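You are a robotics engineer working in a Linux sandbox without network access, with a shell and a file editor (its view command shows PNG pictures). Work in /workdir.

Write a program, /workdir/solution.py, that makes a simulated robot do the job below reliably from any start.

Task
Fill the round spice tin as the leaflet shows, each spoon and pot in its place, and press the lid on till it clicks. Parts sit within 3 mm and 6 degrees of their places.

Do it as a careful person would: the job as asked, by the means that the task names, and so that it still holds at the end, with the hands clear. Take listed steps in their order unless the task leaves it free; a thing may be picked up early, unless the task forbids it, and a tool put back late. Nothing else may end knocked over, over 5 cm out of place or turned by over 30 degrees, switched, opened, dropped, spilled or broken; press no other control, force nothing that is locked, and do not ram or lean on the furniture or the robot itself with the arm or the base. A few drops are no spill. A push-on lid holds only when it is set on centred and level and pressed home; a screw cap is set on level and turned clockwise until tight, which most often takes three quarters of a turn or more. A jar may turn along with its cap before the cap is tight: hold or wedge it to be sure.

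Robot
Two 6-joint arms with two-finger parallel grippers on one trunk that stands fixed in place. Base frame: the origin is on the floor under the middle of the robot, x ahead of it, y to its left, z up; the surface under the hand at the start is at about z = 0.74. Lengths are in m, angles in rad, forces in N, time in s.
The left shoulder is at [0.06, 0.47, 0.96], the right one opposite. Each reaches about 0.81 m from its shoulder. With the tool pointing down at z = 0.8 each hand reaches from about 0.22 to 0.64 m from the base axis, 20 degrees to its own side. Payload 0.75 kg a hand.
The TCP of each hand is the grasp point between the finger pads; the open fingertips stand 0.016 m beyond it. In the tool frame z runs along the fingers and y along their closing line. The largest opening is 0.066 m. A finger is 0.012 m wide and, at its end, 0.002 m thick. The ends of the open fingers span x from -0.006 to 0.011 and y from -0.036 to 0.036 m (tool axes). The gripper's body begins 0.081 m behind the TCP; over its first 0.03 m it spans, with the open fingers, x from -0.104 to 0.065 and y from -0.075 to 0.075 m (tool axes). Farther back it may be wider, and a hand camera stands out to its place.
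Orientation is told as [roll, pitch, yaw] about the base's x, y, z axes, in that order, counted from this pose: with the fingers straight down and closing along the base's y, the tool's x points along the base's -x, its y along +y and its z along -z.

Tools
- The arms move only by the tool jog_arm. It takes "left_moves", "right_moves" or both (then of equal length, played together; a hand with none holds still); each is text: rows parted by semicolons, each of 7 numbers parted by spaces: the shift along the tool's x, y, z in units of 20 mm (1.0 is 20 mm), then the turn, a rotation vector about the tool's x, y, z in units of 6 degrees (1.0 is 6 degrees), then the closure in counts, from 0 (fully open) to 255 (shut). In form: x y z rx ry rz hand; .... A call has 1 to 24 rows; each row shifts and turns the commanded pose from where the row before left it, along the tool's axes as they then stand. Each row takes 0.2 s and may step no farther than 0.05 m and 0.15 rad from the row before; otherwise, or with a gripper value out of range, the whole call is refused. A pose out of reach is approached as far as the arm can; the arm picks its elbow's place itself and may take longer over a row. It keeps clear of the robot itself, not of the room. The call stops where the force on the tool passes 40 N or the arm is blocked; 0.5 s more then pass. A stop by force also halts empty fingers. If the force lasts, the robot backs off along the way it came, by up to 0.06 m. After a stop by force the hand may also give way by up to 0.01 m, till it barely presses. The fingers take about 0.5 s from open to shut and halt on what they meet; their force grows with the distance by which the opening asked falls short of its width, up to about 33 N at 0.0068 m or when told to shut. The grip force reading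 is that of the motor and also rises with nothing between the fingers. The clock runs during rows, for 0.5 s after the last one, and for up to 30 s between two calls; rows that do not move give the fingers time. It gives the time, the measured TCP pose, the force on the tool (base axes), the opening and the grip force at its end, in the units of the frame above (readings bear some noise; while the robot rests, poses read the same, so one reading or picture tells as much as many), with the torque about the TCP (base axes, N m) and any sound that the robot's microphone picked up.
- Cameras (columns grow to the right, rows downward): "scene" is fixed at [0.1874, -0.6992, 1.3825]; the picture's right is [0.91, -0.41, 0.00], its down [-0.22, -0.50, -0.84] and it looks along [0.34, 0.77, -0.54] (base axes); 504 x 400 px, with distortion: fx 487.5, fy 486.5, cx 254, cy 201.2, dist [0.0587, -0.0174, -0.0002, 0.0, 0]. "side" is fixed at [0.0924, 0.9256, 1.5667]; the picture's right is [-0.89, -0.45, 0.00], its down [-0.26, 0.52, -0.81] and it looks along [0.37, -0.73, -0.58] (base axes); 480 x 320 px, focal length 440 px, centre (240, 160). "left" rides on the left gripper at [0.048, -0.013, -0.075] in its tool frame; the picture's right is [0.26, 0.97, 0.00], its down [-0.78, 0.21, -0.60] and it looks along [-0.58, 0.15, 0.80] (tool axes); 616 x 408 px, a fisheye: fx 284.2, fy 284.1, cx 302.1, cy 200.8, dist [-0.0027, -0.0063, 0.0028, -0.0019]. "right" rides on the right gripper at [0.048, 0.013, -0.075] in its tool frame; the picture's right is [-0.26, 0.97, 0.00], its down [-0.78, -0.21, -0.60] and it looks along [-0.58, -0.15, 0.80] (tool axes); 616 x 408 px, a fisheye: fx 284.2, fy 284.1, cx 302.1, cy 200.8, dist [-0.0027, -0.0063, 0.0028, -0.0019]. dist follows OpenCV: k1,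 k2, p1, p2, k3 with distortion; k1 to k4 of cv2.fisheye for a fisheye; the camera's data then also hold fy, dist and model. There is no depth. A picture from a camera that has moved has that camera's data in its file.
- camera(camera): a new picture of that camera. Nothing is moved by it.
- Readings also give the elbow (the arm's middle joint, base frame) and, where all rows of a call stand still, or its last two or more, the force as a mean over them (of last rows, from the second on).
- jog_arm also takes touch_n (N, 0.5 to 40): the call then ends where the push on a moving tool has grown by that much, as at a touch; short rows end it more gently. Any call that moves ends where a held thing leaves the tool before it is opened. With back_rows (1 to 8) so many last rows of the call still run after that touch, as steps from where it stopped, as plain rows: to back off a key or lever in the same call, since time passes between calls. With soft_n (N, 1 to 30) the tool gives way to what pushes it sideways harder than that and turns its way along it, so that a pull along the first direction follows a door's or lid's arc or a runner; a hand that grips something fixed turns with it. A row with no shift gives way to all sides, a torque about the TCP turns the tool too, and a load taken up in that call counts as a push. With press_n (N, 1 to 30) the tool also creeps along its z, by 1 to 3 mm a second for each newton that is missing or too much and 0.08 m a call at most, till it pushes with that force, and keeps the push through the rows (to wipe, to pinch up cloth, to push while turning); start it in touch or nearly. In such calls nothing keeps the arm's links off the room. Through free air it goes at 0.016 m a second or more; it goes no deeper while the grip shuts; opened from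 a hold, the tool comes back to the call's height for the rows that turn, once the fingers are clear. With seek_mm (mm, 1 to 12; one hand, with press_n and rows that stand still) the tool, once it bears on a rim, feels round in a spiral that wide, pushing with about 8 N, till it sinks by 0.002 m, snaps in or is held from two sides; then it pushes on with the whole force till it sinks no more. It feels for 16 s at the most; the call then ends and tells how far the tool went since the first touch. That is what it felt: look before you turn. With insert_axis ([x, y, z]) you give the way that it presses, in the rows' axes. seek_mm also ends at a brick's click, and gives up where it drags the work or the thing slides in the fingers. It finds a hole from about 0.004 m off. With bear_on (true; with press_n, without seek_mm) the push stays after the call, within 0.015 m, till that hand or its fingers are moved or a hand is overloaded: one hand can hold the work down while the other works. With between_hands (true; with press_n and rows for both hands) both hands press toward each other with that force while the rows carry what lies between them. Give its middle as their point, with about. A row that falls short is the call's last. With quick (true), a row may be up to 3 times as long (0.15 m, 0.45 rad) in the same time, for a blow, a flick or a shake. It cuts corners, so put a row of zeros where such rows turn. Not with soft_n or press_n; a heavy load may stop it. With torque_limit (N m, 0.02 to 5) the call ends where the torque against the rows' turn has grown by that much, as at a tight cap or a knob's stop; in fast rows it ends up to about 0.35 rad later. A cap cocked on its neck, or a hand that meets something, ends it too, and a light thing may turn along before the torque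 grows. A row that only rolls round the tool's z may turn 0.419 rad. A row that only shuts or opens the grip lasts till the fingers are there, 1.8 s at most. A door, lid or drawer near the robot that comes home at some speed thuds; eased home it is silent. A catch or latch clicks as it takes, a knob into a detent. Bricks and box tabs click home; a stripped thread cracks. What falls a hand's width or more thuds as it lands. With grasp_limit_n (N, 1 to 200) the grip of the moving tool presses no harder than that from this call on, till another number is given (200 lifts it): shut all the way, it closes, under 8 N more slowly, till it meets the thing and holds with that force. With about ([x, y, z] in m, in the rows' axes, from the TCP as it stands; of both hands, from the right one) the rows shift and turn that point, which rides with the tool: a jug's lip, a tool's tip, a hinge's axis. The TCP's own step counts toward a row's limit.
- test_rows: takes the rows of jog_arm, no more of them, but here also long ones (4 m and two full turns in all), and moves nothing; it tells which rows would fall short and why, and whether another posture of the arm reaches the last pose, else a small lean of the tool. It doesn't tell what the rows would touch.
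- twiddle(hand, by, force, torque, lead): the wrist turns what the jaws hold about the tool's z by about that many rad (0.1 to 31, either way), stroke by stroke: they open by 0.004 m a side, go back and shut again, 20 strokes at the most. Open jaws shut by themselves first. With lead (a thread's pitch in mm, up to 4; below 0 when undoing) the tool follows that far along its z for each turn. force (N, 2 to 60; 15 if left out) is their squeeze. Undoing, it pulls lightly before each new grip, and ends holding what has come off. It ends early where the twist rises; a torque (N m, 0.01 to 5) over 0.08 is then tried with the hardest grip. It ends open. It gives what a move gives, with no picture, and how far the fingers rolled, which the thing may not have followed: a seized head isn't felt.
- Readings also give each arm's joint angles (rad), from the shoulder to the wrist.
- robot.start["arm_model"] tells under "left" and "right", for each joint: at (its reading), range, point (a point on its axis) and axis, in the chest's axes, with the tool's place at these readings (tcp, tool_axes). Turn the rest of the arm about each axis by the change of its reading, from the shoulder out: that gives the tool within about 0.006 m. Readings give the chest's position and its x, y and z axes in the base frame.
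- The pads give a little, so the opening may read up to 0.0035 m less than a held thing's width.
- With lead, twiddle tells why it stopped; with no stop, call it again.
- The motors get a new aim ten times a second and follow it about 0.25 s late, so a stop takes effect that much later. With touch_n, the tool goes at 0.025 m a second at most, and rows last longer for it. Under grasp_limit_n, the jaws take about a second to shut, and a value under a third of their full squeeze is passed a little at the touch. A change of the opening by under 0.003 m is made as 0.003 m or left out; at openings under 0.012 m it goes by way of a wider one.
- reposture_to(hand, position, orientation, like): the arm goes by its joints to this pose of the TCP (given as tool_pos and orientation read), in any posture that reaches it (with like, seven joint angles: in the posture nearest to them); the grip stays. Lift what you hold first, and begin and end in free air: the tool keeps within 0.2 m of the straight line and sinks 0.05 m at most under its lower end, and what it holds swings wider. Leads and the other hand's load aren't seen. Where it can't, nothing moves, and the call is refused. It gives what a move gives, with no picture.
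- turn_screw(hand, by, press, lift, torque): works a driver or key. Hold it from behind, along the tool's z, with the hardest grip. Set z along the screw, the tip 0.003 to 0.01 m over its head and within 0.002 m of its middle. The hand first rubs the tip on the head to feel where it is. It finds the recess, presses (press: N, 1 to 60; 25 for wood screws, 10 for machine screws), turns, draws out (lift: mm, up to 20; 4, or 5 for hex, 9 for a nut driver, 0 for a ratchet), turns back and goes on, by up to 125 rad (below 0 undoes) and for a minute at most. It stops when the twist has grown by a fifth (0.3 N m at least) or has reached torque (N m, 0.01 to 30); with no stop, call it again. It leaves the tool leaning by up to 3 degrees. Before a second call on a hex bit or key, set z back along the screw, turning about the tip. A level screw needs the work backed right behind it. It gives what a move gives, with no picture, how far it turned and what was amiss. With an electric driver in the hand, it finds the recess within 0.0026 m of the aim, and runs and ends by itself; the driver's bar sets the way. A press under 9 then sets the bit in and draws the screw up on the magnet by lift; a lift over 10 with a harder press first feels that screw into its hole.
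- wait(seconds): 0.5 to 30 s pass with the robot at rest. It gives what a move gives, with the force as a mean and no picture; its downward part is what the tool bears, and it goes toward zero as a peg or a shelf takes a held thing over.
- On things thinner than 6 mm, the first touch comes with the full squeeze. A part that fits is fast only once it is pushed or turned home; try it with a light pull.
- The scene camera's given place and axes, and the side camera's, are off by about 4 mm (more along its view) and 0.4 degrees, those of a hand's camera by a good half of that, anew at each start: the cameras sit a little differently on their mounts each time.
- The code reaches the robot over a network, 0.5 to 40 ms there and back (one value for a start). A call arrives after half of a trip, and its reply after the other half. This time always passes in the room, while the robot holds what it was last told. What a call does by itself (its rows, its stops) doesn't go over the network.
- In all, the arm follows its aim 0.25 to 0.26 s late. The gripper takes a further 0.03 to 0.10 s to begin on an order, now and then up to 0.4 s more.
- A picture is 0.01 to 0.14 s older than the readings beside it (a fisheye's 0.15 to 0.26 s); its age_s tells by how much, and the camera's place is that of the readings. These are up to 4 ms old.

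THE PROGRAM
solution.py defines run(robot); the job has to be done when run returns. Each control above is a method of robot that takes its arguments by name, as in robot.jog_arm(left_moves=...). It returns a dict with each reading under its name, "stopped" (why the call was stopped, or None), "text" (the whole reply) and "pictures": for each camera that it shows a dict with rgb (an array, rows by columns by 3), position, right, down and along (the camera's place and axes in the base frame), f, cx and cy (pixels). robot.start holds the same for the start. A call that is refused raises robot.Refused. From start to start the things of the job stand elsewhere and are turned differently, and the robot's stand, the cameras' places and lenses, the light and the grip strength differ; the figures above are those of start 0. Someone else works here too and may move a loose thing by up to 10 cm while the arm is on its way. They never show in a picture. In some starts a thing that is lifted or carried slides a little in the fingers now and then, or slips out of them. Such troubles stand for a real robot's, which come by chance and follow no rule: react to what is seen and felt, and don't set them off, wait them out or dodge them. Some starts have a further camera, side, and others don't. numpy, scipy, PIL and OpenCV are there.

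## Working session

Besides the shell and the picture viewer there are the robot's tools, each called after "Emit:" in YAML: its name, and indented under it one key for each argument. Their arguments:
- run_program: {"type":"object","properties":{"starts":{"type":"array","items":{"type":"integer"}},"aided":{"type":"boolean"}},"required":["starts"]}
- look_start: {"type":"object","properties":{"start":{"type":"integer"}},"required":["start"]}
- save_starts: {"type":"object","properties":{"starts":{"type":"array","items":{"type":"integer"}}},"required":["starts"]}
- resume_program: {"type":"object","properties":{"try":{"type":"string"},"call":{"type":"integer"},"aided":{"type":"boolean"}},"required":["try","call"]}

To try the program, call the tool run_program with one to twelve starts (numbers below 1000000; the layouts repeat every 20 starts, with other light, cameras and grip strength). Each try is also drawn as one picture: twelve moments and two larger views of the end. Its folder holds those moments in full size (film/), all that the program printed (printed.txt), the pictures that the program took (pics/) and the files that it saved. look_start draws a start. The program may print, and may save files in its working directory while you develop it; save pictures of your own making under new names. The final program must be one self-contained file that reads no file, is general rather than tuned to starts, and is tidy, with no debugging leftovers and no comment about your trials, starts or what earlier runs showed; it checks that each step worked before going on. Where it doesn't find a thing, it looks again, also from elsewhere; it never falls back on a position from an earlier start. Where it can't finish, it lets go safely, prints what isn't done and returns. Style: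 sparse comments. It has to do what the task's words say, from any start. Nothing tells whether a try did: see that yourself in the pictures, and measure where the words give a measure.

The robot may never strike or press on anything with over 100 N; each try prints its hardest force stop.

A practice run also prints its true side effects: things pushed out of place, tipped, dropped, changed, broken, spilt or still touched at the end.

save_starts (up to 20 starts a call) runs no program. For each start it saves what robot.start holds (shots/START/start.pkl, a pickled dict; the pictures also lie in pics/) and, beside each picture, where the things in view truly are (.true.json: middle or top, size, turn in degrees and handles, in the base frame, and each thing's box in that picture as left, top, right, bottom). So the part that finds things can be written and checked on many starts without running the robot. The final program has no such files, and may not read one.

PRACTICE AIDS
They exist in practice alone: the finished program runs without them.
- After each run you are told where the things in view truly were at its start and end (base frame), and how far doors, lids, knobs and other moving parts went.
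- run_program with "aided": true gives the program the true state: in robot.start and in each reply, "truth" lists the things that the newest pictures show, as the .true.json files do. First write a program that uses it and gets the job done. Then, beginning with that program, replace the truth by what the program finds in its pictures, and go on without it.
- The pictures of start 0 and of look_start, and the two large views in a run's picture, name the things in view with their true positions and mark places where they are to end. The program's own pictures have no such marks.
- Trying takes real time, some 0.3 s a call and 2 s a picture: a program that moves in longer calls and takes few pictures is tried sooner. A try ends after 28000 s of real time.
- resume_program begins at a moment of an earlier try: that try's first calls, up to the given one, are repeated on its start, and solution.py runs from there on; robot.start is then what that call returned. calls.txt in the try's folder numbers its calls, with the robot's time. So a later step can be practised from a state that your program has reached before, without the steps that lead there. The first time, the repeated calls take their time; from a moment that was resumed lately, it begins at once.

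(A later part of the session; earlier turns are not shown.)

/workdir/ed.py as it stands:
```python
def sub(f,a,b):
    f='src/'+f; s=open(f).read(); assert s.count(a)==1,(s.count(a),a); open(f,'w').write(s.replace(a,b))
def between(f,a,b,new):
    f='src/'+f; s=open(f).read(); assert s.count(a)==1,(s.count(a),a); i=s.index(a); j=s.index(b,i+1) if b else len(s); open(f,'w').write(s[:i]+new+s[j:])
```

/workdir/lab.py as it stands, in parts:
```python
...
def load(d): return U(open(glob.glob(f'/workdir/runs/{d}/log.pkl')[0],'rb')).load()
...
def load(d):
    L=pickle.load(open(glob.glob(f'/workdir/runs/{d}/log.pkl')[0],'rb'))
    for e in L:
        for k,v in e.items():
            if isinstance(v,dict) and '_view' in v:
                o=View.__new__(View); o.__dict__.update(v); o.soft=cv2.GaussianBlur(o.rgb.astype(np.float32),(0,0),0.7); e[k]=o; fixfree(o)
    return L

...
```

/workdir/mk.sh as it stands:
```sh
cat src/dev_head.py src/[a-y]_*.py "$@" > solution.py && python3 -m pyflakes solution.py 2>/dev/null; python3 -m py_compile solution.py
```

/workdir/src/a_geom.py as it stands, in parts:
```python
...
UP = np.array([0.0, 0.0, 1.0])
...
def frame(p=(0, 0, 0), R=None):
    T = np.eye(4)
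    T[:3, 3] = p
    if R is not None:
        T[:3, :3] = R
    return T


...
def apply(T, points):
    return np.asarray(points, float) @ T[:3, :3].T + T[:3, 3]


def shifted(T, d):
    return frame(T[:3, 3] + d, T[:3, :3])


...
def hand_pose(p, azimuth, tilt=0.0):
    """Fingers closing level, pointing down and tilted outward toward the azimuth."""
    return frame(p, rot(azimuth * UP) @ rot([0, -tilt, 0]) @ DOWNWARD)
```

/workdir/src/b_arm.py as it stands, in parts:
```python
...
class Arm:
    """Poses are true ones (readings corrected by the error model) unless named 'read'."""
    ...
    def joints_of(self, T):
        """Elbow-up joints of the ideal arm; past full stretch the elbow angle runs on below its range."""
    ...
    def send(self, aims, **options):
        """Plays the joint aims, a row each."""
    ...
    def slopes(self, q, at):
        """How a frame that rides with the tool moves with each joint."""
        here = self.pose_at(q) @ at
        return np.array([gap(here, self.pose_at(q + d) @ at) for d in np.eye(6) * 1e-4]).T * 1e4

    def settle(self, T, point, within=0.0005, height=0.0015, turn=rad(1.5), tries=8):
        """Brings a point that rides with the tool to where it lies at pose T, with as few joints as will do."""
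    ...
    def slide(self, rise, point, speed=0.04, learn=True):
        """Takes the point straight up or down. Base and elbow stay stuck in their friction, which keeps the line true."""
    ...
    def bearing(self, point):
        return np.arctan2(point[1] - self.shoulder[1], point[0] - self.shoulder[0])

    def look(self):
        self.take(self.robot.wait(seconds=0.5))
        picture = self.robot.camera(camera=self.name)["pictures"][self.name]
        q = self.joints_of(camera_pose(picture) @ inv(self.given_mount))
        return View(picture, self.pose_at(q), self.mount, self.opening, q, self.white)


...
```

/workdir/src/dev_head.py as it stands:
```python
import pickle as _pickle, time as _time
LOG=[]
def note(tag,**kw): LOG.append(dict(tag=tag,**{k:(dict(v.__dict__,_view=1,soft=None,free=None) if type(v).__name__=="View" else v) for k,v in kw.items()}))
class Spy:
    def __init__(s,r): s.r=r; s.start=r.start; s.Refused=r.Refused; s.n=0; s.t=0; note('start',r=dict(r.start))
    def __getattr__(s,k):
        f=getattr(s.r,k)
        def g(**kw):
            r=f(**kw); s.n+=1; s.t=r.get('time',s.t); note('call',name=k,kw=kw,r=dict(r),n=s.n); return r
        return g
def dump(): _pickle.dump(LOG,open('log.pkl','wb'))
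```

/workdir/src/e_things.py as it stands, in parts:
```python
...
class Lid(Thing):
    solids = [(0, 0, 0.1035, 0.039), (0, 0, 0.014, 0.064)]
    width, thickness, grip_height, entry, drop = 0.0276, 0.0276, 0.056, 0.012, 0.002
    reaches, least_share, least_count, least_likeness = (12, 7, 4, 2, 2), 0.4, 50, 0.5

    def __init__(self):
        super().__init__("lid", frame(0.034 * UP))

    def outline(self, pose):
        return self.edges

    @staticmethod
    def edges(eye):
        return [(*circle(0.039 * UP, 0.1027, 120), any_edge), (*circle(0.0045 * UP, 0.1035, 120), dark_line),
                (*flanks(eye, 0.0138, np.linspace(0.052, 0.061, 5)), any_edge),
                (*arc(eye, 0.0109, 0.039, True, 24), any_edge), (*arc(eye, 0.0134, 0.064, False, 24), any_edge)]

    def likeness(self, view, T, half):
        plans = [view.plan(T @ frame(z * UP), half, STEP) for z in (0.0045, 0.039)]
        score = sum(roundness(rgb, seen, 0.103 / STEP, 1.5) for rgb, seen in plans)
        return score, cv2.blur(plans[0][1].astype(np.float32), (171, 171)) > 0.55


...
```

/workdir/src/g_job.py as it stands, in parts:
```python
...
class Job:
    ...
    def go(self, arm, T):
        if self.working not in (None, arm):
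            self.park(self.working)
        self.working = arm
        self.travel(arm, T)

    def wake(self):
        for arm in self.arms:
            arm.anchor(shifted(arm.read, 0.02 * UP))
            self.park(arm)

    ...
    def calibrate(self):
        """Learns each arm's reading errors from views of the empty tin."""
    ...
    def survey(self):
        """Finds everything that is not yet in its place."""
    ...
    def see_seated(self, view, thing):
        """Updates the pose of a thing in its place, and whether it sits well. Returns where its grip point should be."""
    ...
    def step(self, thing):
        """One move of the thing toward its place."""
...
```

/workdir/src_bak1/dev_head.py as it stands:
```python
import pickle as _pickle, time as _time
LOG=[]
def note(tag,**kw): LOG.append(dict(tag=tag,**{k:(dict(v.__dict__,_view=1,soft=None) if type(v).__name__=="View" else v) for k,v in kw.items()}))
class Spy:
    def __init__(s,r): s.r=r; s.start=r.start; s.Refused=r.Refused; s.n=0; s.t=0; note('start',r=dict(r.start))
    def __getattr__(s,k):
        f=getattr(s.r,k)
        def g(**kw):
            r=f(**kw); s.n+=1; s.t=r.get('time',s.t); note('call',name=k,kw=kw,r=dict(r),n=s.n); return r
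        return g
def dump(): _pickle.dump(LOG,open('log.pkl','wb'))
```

View /workdir/v/a.png

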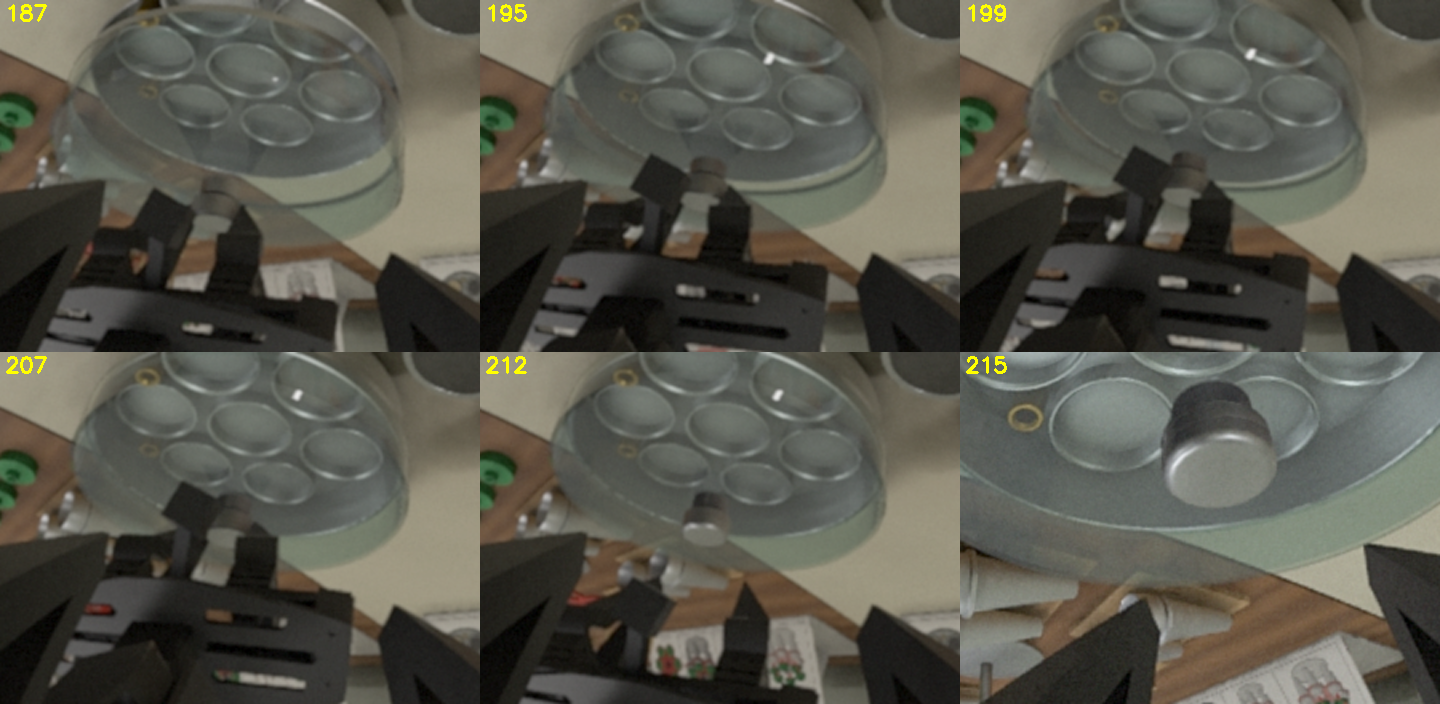

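View /workdir/runs/019_start0/film.png

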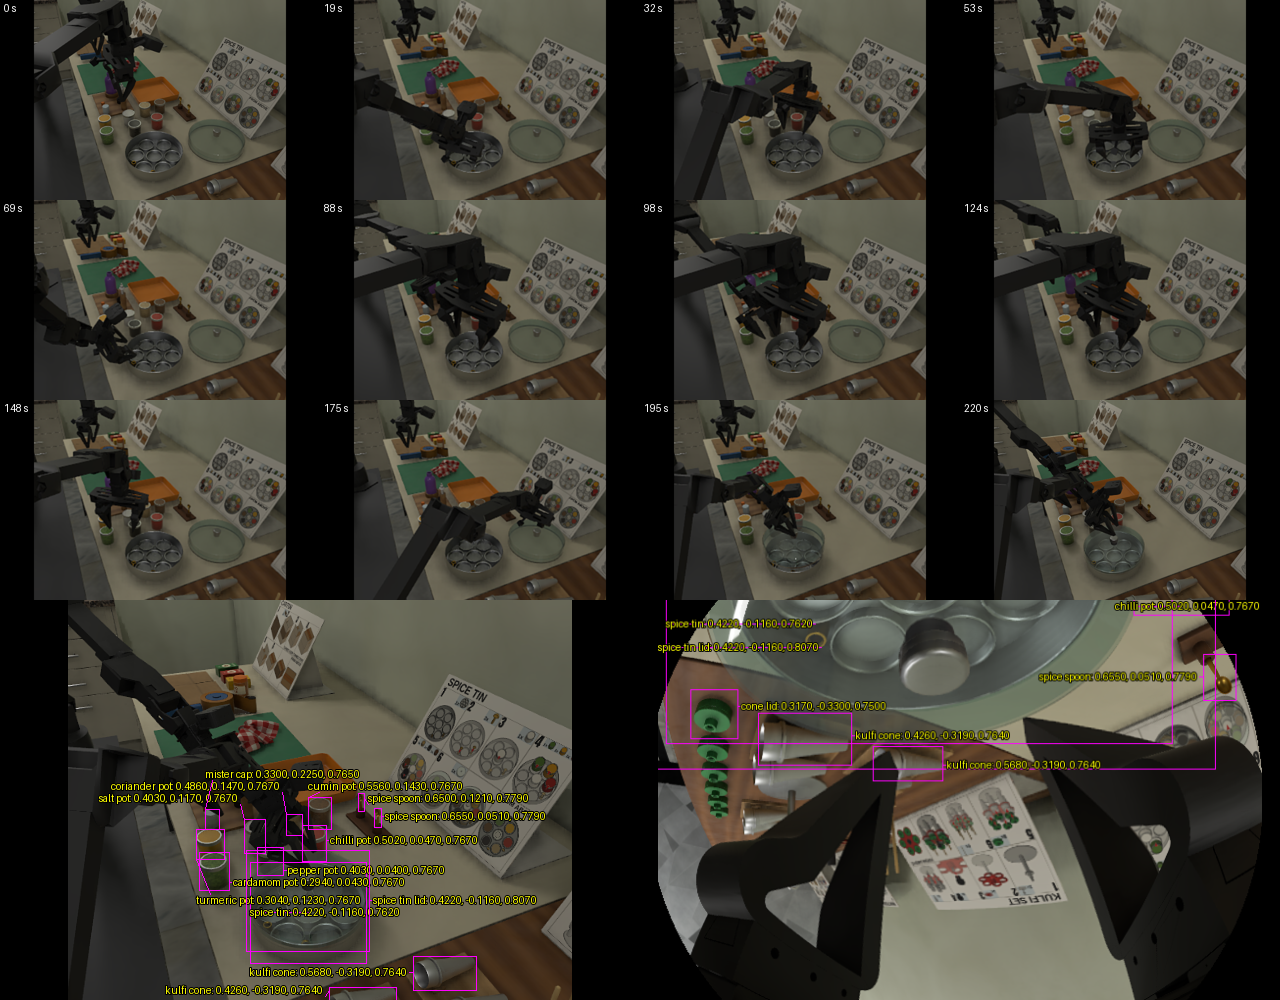

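```bash
cd /workdir && python3 - <<'E'
from ed import *
sub('e_things.py',"    solids = [(0, 0, 0.1035, 0.039), (0, 0, 0.014, 0.064)]","    solids = [(0, 0, 0.014, 0.064), (0, 0, 0.1035, 0.039)]")
E
cat > ex7.py <<'E'
def run(robot):
    robot=Spy(robot); j=Job(robot)
    try:
        j.wake(); j.calibrate(); j.survey()
        thing=j.lid
        for k in range(2):
            try: j.step(thing); break
            except Trouble as e: print(e); j.survey()
        arm=j.working
        tip=np.array([0.0047,0,0.0153])
        top=apply(thing.pose,0.064*UP)
        az=arm.bearing(top)
        aim=lambda h: hand_pose(top+h*UP,az,0)@frame(-tip)
        arm.closure=255
        j.go(arm,aim(0.04))
        j.see_seated(arm.look(),thing); top=apply(thing.pose,0.064*UP)
        arm.settle(aim(0.025),tip,within=0.001,height=0.004)
        arm.slide(top[2]+0.004-apply(arm.pose,tip)[2],tip)
        arm.settle(aim(0.004),tip,within=0.001,height=0.003)
        J=np.linalg.pinv(arm.slopes(arm.q,frame(tip)))
        for k in range(14):
            arm.send([arm.joints_of(shifted(arm.command,-0.003*UP))]*2)
            r=arm.reply; print(k,((apply(arm.pose,tip)-top)*1e3).round(1),r[arm.name+'_force'],[r[k] for k in r if 'sound' in k])
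            if 'click' in r['text'] or r[arm.name+'_force'][2]>33: print(r['text']); break
        arm.send([arm.joints_of(shifted(arm.read,0.03*UP))]*2)
        j.see_seated(arm.look(),thing)
    except Trouble as e: print(e)
    finally: dump()
E
sh mk.sh ex7.py
```

```text
(no output)
```

Emit:
run_program:
  starts: [0,3]
  aided: true

```text
start 0: the program ran to its end; ended at 242 s after 166 calls; force stops 0; side effects: none; picture: runs/020_start0/film.png
truly, at the start (base frame, m): spice tin middle [0.422, -0.116, 0.762], turned -85.0 degrees; salt pot middle [0.403, 0.117, 0.767], turned 82.0 degrees; chilli pot middle [0.502, 0.047, 0.767], turned 90.0 degrees; turmeric pot middle [0.304, 0.123, 0.767], turned 108.0 degrees; cardamom pot middle [0.294, 0.043, 0.767], turned 87.0 degrees; cumin pot middle [0.556, 0.143, 0.767], turned 91.0 degrees; pepper pot middle [0.403, 0.04, 0.767], turned 110.0 degrees; coriander pot middle [0.486, 0.147, 0.767], turned 85.0 degrees; spice spoon middle [0.65, 0.121, 0.779], turned -86.0 degrees; spice spoon middle [0.655, 0.051, 0.779], turned -86.0 degrees; spice tin lid middle [0.668, -0.134, 0.772], turned 91.0 degrees; mister pump middle [0.409, 0.215, 0.817], turned -90.0 degrees; mister cap middle [0.33, 0.225, 0.765], turned 90.0 degrees; spray button middle [0.33, 0.288, 0.756], turned -90.0 degrees; mister bottle middle [0.39, 0.362, 0.81], turned -90.0 degrees; mister collar middle [0.41, 0.28, 0.76], turned 90.0 degrees
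truly, at the end (base frame, m): spice tin middle [0.425, -0.113, 0.762], turned -86.0 degrees; salt pot middle [0.403, 0.117, 0.767], turned 82.0 degrees; chilli pot middle [0.502, 0.047, 0.767], turned 90.0 degrees; turmeric pot middle [0.304, 0.123, 0.767], turned 108.0 degrees; cardamom pot middle [0.294, 0.043, 0.767], turned 87.0 degrees; cumin pot middle [0.556, 0.143, 0.767], turned 91.0 degrees; pepper pot middle [0.403, 0.04, 0.767], turned 110.0 degrees; coriander pot middle [0.486, 0.147, 0.767], turned 85.0 degrees; spice spoon middle [0.65, 0.121, 0.779], turned -86.0 degrees; spice spoon middle [0.655, 0.051, 0.779], turned -86.0 degrees; spice tin lid middle [0.425, -0.113, 0.806], turned 36.0 degrees; kulfi cone middle [0.426, -0.319, 0.764], turned -90.0 degrees; mister pump middle [0.409, 0.215, 0.817], turned -90.0 degrees; mister bottle middle [0.39, 0.362, 0.81], turned -90.0 degrees; kulfi cone middle [0.568, -0.319, 0.764], turned -90.0 degrees; cone lid middle [0.317, -0.33, 0.75], turned 90.0 degrees
0 [0.9 0.6 2.8] [1.7, 1.2, 4.0] []
1 [1.5 1.2 1.5] [3.1, 1.7, 7.4] []
2 [2.  1.5 1.2] [1.8, 1.6, 12.9] []
3 [2.2 1.1 0. ] [2.3, 2.0, 16.5] []
4 [3.  1.8 0.3] [1.8, -0.8, 19.2] []
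5 [3.6 2.2 0. ] [0.5, -0.4, 21.1] []
6 [ 4.   2.4 -0.1] [1.8, 0.7, 23.5] []
7 [ 4.1  2.5 -0.1] [0.6, -1.5, 25.7] []
8 [ 4.6  3.1 -0. ] [-0.9, -1.2, 27.4] []
9 [ 5.1  3.6 -0. ] [-0.9, -2.0, 31.0] []
10 [5.2 3.9 0.1] [0.0, -1.8, 33.7] []
time: 240.0
left_tool_pos: [0.3224, 0.3282, 1.0458]
left_orientation: [-0.068, 0.01, -0.466]
left_force: [0.1, -0.1, -0.7]
left_ft_torque: [0.01, 0.02, 0.02]
left_opening: 0.0659
left_gripper_force: 0.0
left_joint angles: [0.45, -0.192, 0.0, 1.834, 0.068, 1.513, -0.021]
left_elbow: [0.0609, 0.47, 1.2659]
right_tool_pos: [0.4331, -0.113, 0.8524]
right_orientation: [-0.028, 0.02, 0.801]
right_force: [0.0, -1.8, 33.7]
right_ft_torque: [-0.48, 0.54, -0.01]
right_opening: 0.0
right_gripper_force: 25.4
right_joint angles: [0.773, 0.695, 0.0, 1.216, -0.03, 1.251, -0.019]
right_elbow: [0.2299, -0.304, 1.152]
right joints allow a turn about the tool's z of: [2.967, -2.967]
chest position: [-0.0008, -0.0002, 0.96]
chest axes: [[1.0, 0.0, 0.0007], [0.0, 1.0, 0.0001], [-0.0007, -0.0001, 1.0]]

start 3: the program ran to its end; ended at 192 s after 123 calls; force stops 1, the hardest at 40 N; side effects: sx lid is still touched; picture: runs/020_start3/film.png
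truly, at the start (base frame, m): spice tin middle [0.411, -0.119, 0.762], turned -78.0 degrees; salt pot middle [0.396, 0.145, 0.767], turned 105.0 degrees; chilli pot middle [0.534, 0.048, 0.767], turned 80.0 degrees; turmeric pot middle [0.301, 0.126, 0.767], turned 86.0 degrees; cardamom pot middle [0.328, 0.047, 0.767], turned 91.0 degrees; cumin pot middle [0.558, 0.143, 0.767], turned 80.0 degrees; pepper pot middle [0.447, 0.046, 0.767], turned 100.0 degrees; coriander pot middle [0.479, 0.141, 0.767], turned 80.0 degrees; spice spoon middle [0.661, 0.125, 0.779], turned -86.0 degrees; spice spoon middle [0.666, 0.055, 0.779], turned -86.0 degrees; spice tin lid middle [0.649, -0.115, 0.772], turned 90.0 degrees; mister pump middle [0.409, 0.215, 0.817], turned -90.0 degrees; mister cap middle [0.33, 0.225, 0.765], turned 90.0 degrees; kulfi cone middle [0.426, -0.319, 0.764], turned -90.0 degrees; spray button middle [0.33, 0.288, 0.756], turned -90.0 degrees; cone lid middle [0.317, -0.33, 0.75], turned 90.0 degrees
truly, at the end (base frame, m): spice tin middle [0.411, -0.119, 0.762], turned -78.0 degrees; salt pot middle [0.396, 0.145, 0.767], turned 105.0 degrees; chilli pot middle [0.534, 0.048, 0.767], turned 80.0 degrees; turmeric pot middle [0.301, 0.126, 0.767], turned 86.0 degrees; cardamom pot middle [0.328, 0.047, 0.767], turned 91.0 degrees; cumin pot middle [0.558, 0.143, 0.767], turned 80.0 degrees; pepper pot middle [0.447, 0.046, 0.767], turned 100.0 degrees; coriander pot middle [0.479, 0.141, 0.767], turned 80.0 degrees; spice spoon middle [0.661, 0.125, 0.779], turned -86.0 degrees; spice spoon middle [0.666, 0.055, 0.779], turned -86.0 degrees; spice tin lid middle [0.626, -0.123, 0.86], turned 89.0 degrees; mister pump middle [0.409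, 0.215, 0.817], turned -90.0 degrees; kulfi cone middle [0.568, -0.319, 0.764], turned -90.0 degrees; mister bottle middle [0.39, 0.362, 0.81], turned -90.0 degrees; spoon rest middle [0.663, 0.09, 0.753], turned -86.0 degrees; spice tin leaflet middle [0.877, -0.025, 0.873], turned -93.0 degrees
the right arm was stopped: stopped in row 5 (right hand): the force on the tool passed its limit at 40 N (the readings are from after the stop); the commanded pose is now the measured one
the right arm was stopped: stopped in row 7 (right hand): the arm was blocked; the commanded pose is now the measured one
```

```bash
cd /workdir && cat > an43.py <<'E'
from lab import *
for run in sys.argv[1:]:
  L=load(run)
  std=None
  for i,e in enumerate(L):
    if e['tag']=='call' and e['name']!='camera':
        x=[l for l in e['r']['text'].split('\n') if not l.startswith(('left','right','time','chest'))]
        x=[l for l in x if 'true' not in l.lower() and l.strip()]
        if x: print(i,e['n'],e['name'],[l[:150] for l in x[:3]],[k for k in e['r'] if not k.startswith(('left','right','time','chest'))])
E
python3 an43.py 020_start0 | head; python3 lv.py 020_start0 c 172 400 | cut -c1-140 | head -50 | grep -v camera;  python3 lv.py 020_start3 c 158 400 | cut -c1-190 | grep -v camera
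```

```text
226 156 jog_arm ['heard: snap'] ['stopped', 'text', 'heard', 'truth', 'pictures']
172 # 117 jog_arm right 185.5 None [ 667.9 -134.1  799.5] [-1.  -0.5  2.5] 0.0381 []
173 # 118 jog_arm right 186.4 None [ 668.7 -133.5  801.1] [-1.6 -2.1  1.8] 0.0381 []
174 # 119 jog_arm right 187.3 None [ 668.6 -133.6  800.8] [2.7 1.7 0.6] 0.0381 []
175 # 120 jog_arm right 189.0 None [ 668.1 -134.4  800.8] [1.5 1.1 2. ] 0.0267 []
176 # 120 gripped 0.0267
177 # 120 MSG turn 30 merit -0.1 az -57
178 # 121 jog_arm right 190.9 None [ 666.1 -135.7  815.8] [10.3  7.7 -8.2] 0.0267 []
179 # 122 jog_arm right 195.2 None [403.8 -90.5 877.9] [ 7.7 12.1 -4.3] 0.0267 []
180 # 123 wait right 196.2 None [403.6 -90.6 878.1] [ 6.5 11.6 -5.6] 0.0267 []
182 # 124 tin 0.69/159 [ 427.4 -113.9  740.8] yaw -85 lean 0.3 | err [5.5 2.  0.8] yaw -85 tilt 0
183 # 124 fit lid 0.46/67 n15 [400.6 -77.  815.2] yaw -55 lean 9.5 d [ 0.  -0.1 -0.4] | err [ 5.2  3.3 -0.2] yaw 35 tilt 10
184 # 125 jog_arm right 197.9 None [ 426.7 -120.4  881.5] [1.  2.9 0.1] 0.0267 []
185 # 126 jog_arm right 198.8 None [ 429.  -120.2  872.2] [1.  2.8 1.3] 0.0267 []
186 # 127 wait right 199.8 None [ 429.1 -120.5  871.7] [0.2 1.4 1.6] 0.0267 []
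188 # 128 tin 0.66/89 [ 427.6 -113.9  741.2] yaw -85 lean 0.6 | err [5.7 1.9 1.2] yaw -85 tilt 0
189 # 128 fit lid 0.47/68 n15 [ 432.  -116.1  807.4] yaw -55 lean 1.1 d [ 0.4 -0.2  0.3] | err [6.1 2.3 0.4] yaw 36 tilt 1
190 # 129 jog_arm right 201.0 None [ 424.9 -122.6  868.6] [ 2.4  4.1 -1.3] 0.0267 []
191 # 130 jog_arm right 201.9 None [ 426.2 -120.9  865.7] [ 0.4  0.6 -1.2] 0.0267 []
192 # 131 jog_arm right 202.8 None [ 425.5 -119.4  868.7] [ 3.3  5.  -0.3] 0.0267 []
193 # 132 jog_arm right 204.5 None [ 424.4 -118.1  857.8] [-5.2 -7.3  0. ] 0.0267 []
194 # 133 jog_arm right 205.4 None [ 425.8 -119.2  857.8] [ -7.9 -14.2  -0.9] 0.0267 []
195 # 134 jog_arm right 207.5 None [ 426.6 -118.2  844.4] [-0.7  2.1  1.5] 0.0267 []
196 # 135 wait right 208.5 None [ 426.5 -118.3  844. ] [0.6 1.2 1.8] 0.0267 []
198 # 136 tin 0.67/141 [ 427.9 -114.2  740.8] yaw -86 lean 0.3 | err [5.8 1.8 0.8] yaw -85 tilt 0
199 # 136 fit lid 0.49/71 n15 [ 429.6 -114.1  780.2] yaw -55 lean 1.0 d [0.1 1.  0.6] | err [6.1 2.6 0.2] yaw 36 tilt 2
200 # 136 down [1.  1.5 4.7] lean 1.0
201 # 137 jog_arm right 210.2 None [ 426.4 -118.6  841.8] [-6.7 -9.7  2.5] 0.0267 []
202 # 138 jog_arm right 212.6 None [ 426.4 -118.4  841.8] [-0.6 -0.6 -0.6] 0.0348 []
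203 # 139 jog_arm right 214.5 None [ 425.6 -119.5  875.9] [ 1.4  2.2 -4.5] 0.0348 []
204 # 140 wait right 215.5 None [ 425.7 -119.3  876.3] [ 1.9  2.3 -4.7] 0.0348 []
206 # 141 tin 0.67/85 [ 428.3 -114.5  740.1] yaw -86 lean 0.1 | err [6.3 1.5 0.1] yaw -85 tilt 0
207 # 141 fit lid 0.54/89 n1 [ 427.8 -113.7  774. ] yaw -55 lean 0.3 d [-0.5  0.8 -0.1] | err [ 5.6  2.2 -1. ] yaw 36 tilt 0
208 # 141 SITS lid [-0.6  0.9 -0.1] [-0.1 -0.3 31.3]
209 # 142 jog_arm right 220.8 None [ 428.4 -119.6  908.1] [2.5 2.7 2.6] 0.0 []
210 # 143 jog_arm right 221.7 None [ 427.8 -120.2  893.2] [3.1 3.1 3.1] 0.0 []
211 # 144 wait right 222.7 None [ 427.7 -120.4  892.7] [2.2 2.2 3.7] 0.0 []
213 # 145 tin 0.83/174 [ 427.9 -113.9  738.6] yaw -85 lean 0.2 | err [ 5.8  2.  -1.4] yaw -85 tilt 0
214 # 145 fit lid 0.67/75 n1 [ 428.3 -113.3  774.7] yaw -53 lean 1.2 d [0.5 0.7 2.1] | err [ 7.   3.  -0.3] yaw 36 tilt 0
215 # 145 SITS lid [1.1 1.  2.1] [-0.4  1.3 32.1]
216 # 146 jog_arm right 223.7 None [ 429.2 -117.4  877.3] [2.  1.6 2.5] 0.0 []
217 # 147 jog_arm right 224.6 None [ 429.2 -117.3  877. ] [1.9 1.8 2.5] 0.0 []
218 # 148 jog_arm right 225.5 None [ 427.6 -115.8  876.6] [-1.5 -0.9  2. ] 0.0 []
219 # 149 jog_arm right 226.4 None [ 429.3 -117.3  876.3] [-1.5 -2.   1.9] 0.0 []
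220 # 150 jog_arm right 227.3 None [ 428.6 -116.6  876.2] [1.6 2.2 2.7] 0.0 []
221 # 151 jog_arm right 229.2 None [ 429.9 -117.5  856.1] [-3.7 -3.5  1.8] 0.0 []
158 # 104 fit lid 0.41/101 n1 [ 409.1 -115.9  737. ] yaw -2 lean 2.2 d [ 3.5  2.9 -3. ] | err [-239.4    0.2   -3. ] yaw 90 tilt 0
160 # 104 PLAN lid right merit -1.6 tilt 40 az 0 -> -48
161 # 105 jog_arm right 173.3 None [ 646.5 -109.6  846.8] [2.2 2.8 2.4] 0.0381 []
162 # 106 wait right 174.3 None [ 646.3 -109.5  845.7] [0.8 1.3 2.3] 0.0381 []
164 # 107 fit lid 0.69/111 n1 [ 644.3 -111.9  739.5] yaw 0 lean 0.3 d [ 0.1  0.5 -0.5] | err [-4.9  3.  -0.5] yaw 90 tilt 0
165 # 108 jog_arm right 175.2 None [ 645.8 -109.9  835.7] [-3.3 -3.3  2.4] 0.0381 []
166 # 109 jog_arm right 176.2 None [ 645.8 -107.6  834.2] [-4.8 -3.6  2.9] 0.0381 []
167 # 110 jog_arm right 177.1 None [ 646.1 -106.   836.4] [3.  2.6 1.5] 0.0381 []
168 # 111 jog_arm right 178.0 None [ 646.1 -106.3  836.5] [-1.  -1.2  1.6] 0.0381 []
169 # 112 jog_arm right 178.9 None [ 646.5 -107.4  836.9] [-0.6 -0.2  1.8] 0.0381 []
170 # 113 jog_arm right 180.8 None [ 645.1 -107.4  802.4] [-7.  -5.8  3.4] 0.0381 []
171 # 114 wait right 181.8 None [ 645.1 -107.2  802.3] [-6.5 -4.6  2.1] 0.0381 []
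173 # 115 fit lid 0.62/80 n1 [ 644.5 -112.   739.6] yaw -0 lean 0.6 d [ 0.2 -0.   0.1] | err [-4.8  3.  -0.4] yaw 90 tilt 0
174 # 116 jog_arm right 182.8 None [ 646.9 -108.2  802.8] [-2.8 -1.2  2.5] 0.0381 []
175 # 117 jog_arm right 183.7 None [ 645.2 -106.6  804.6] [-2.5 -3.   1. ] 0.0381 []
176 # 118 jog_arm right 184.6 None [ 645.1 -106.2  804.4] [-2.2 -2.2  0.5] 0.0381 []
177 # 119 jog_arm right 185.5 None [ 645.9 -105.6  805.6] [-13.8 -10.9   3.2] 0.0381 []
178 # 120 jog_arm right 187.2 None [ 646.9 -106.8  805.7] [-8.2 -6.   3.4] 0.027 []
179 # 120 gripped 0.027
180 # 120 MSG turn 40 merit -0.1 az -39
181 # 121 jog_arm right 189.1 None [ 643.8 -108.8  820.5] [ 5.9  5.2 -6.9] 0.027 []
182 # 122 jog_arm right 190.6 stopped in row 5 (right hand): the force on the tool passed its limit at 40 N (the readings are from after the stop); the commanded pose is now the measured one
183 # 123 jog_arm right 192.3 stopped in row 7 (right hand): the arm was blocked; the commanded pose is now the measured one [ 627.8 -114.8  893.4] [ 5.7  4.4 -0.8] 0.027 []
```

View /workdir/runs/020_start3/film.png

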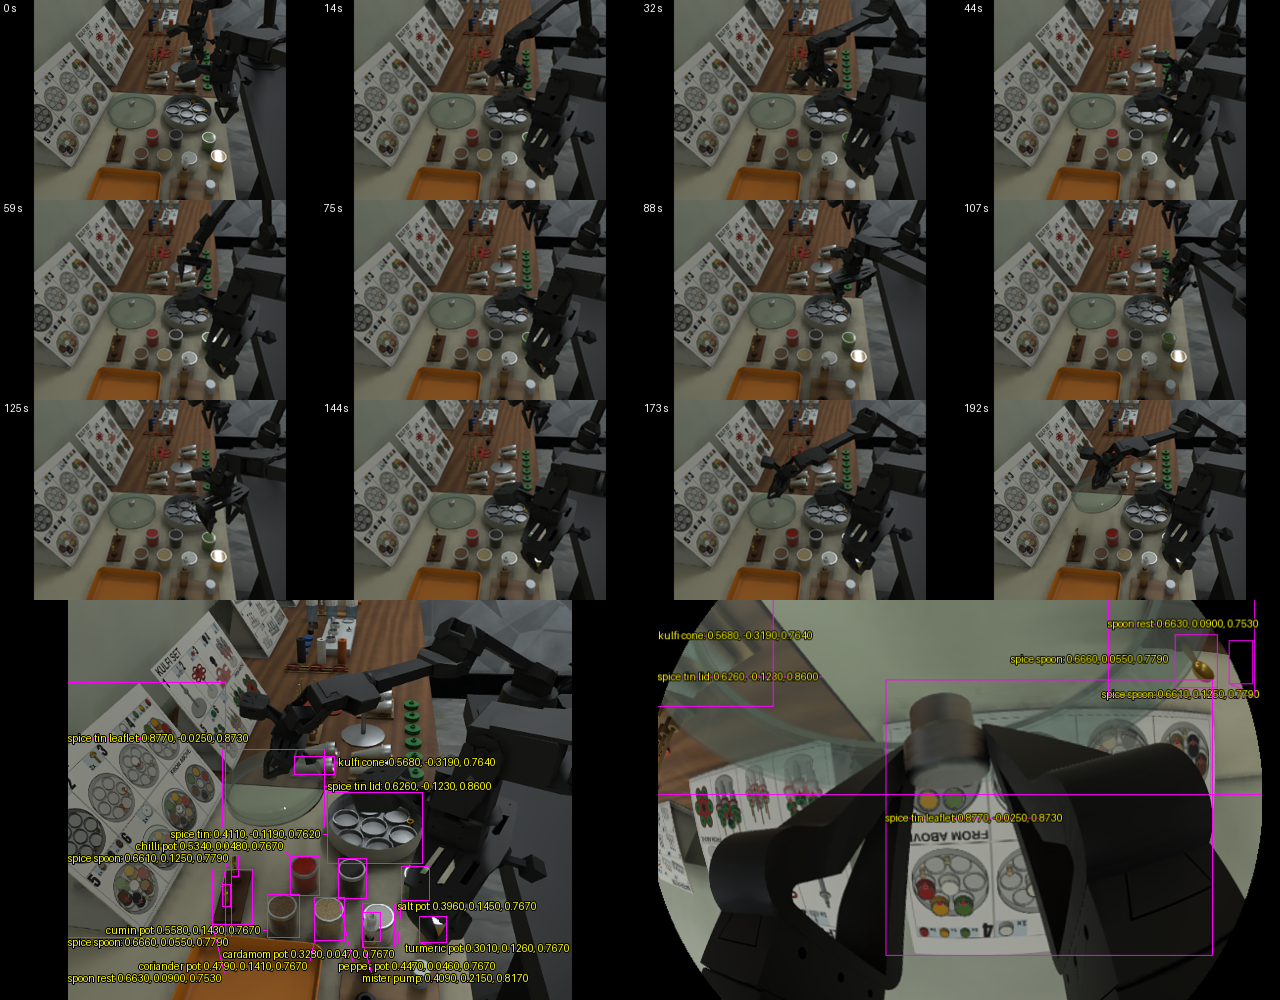

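```bash
cd /workdir && cat > an44.py <<'E'
from lab import *
np.set_printoptions(precision=3,suppress=True,linewidth=170)
L=load(sys.argv[1]); h=sys.argv[2]
class R: start=L[0]['r']
arm=Arm(R,h); print(arm.bend,arm.limits,arm.upper,arm.fore,arm.wrist)
for i in map(int,sys.argv[3:]):
    e=L[i]; r=e['r']; print(i,e['n'],np.array(r[h+'_joint angles']),r[h+'_force'],r[h+'_tool_pos'],r['stopped'] and r['stopped'][:40])
    rows=np.array([x.split() for x in e['kw'][h+'_moves'].split(';')],float); print(rows[:8])
E
python3 an44.py 020_start3 right 181 182 183; python3 -c "
from lab import *
L=load('020_start0'); print(repr(L[226]['r']['heard']), [k for k in L[225]['r'] if not k.startswith(('left','right'))])"
```

```text
0.19593500927796165 [[-3.054 -1.815  0.035 -3.054 -1.833 -3.054]
 [ 3.054  1.222  3.107  3.054  2.199  3.054]] 0.3058071451094628 0.3000109831322847 0.19971725013127936
181 121 [ 0.691  1.089  0.     0.744 -0.672  0.848  0.969] [5.9, 5.2, -6.9] [0.6438, -0.1088, 0.8205] None
[[ -1.112   0.007  -0.924  -0.098  -0.228   0.174 255.   ]
 [ -0.218  -0.026  -0.232   0.003   0.002   0.002 255.   ]
 [ -0.206  -0.024  -0.218   0.001  -0.002   0.002 255.   ]
 [ -0.181  -0.022  -0.192  -0.     -0.003   0.002 255.   ]
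 [ -0.146  -0.018  -0.156  -0.001  -0.004   0.002 255.   ]
 [ -0.106  -0.013  -0.114  -0.001  -0.004   0.002 255.   ]
 [  0.      0.      0.      0.      0.      0.    255.   ]]
182 122 [ 0.689  1.061  0.     0.763 -0.609  0.915  0.929] [-11.0, -8.3, 0.0] [0.6323, -0.1156, 0.8232] stopped in row 5 (right hand): the force
[[  0.06    0.013   0.068   0.001   0.036  -0.01  255.   ]
 [ -1.121  -0.131  -1.161  -0.127  -0.017   0.16  255.   ]
 [ -1.025  -0.116  -1.187  -0.145  -0.008   0.146 255.   ]
 [  0.982   0.384  -0.57    0.297   0.136   0.242 255.   ]
 [  0.725   0.23   -0.632   0.256   0.044   0.332 255.   ]
 [  0.777   0.175  -0.671   0.275   0.07    0.362 255.   ]
 [  0.792   0.082  -0.674   0.281   0.061   0.368 255.   ]
 [  0.799  -0.009  -0.671   0.29    0.057   0.373 255.   ]]
183 123 [ 0.695  1.047  0.     0.536 -0.517  1.18   0.744] [5.7, 4.4, -0.8] [0.6278, -0.1148, 0.8934] stopped in row 7 (right hand): the arm w
[[ -1.718   0.077  -1.632  -0.324  -0.55    0.317 255.   ]
 [ -1.303  -0.131  -1.297   0.096  -0.06    0.051 255.   ]
 [ -1.165  -0.189  -1.365   0.046  -0.013   0.038 255.   ]
 [ -1.017  -0.238  -1.42   -0.006   0.025   0.017 255.   ]
 [ -0.369  -0.077  -1.177  -0.095   0.191  -0.234 255.   ]
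 [  0.877   0.237  -0.482  -0.135   0.549  -0.723 255.   ]
 [  0.739   0.254  -0.614  -0.199   0.436  -0.655 255.   ]
 [  0.795   0.254  -0.58   -0.207   0.42   -0.638 255.   ]]
'snap' ['stopped', 'text', 'time', 'chest position', 'chest axes', 'truth', 'pictures']
```

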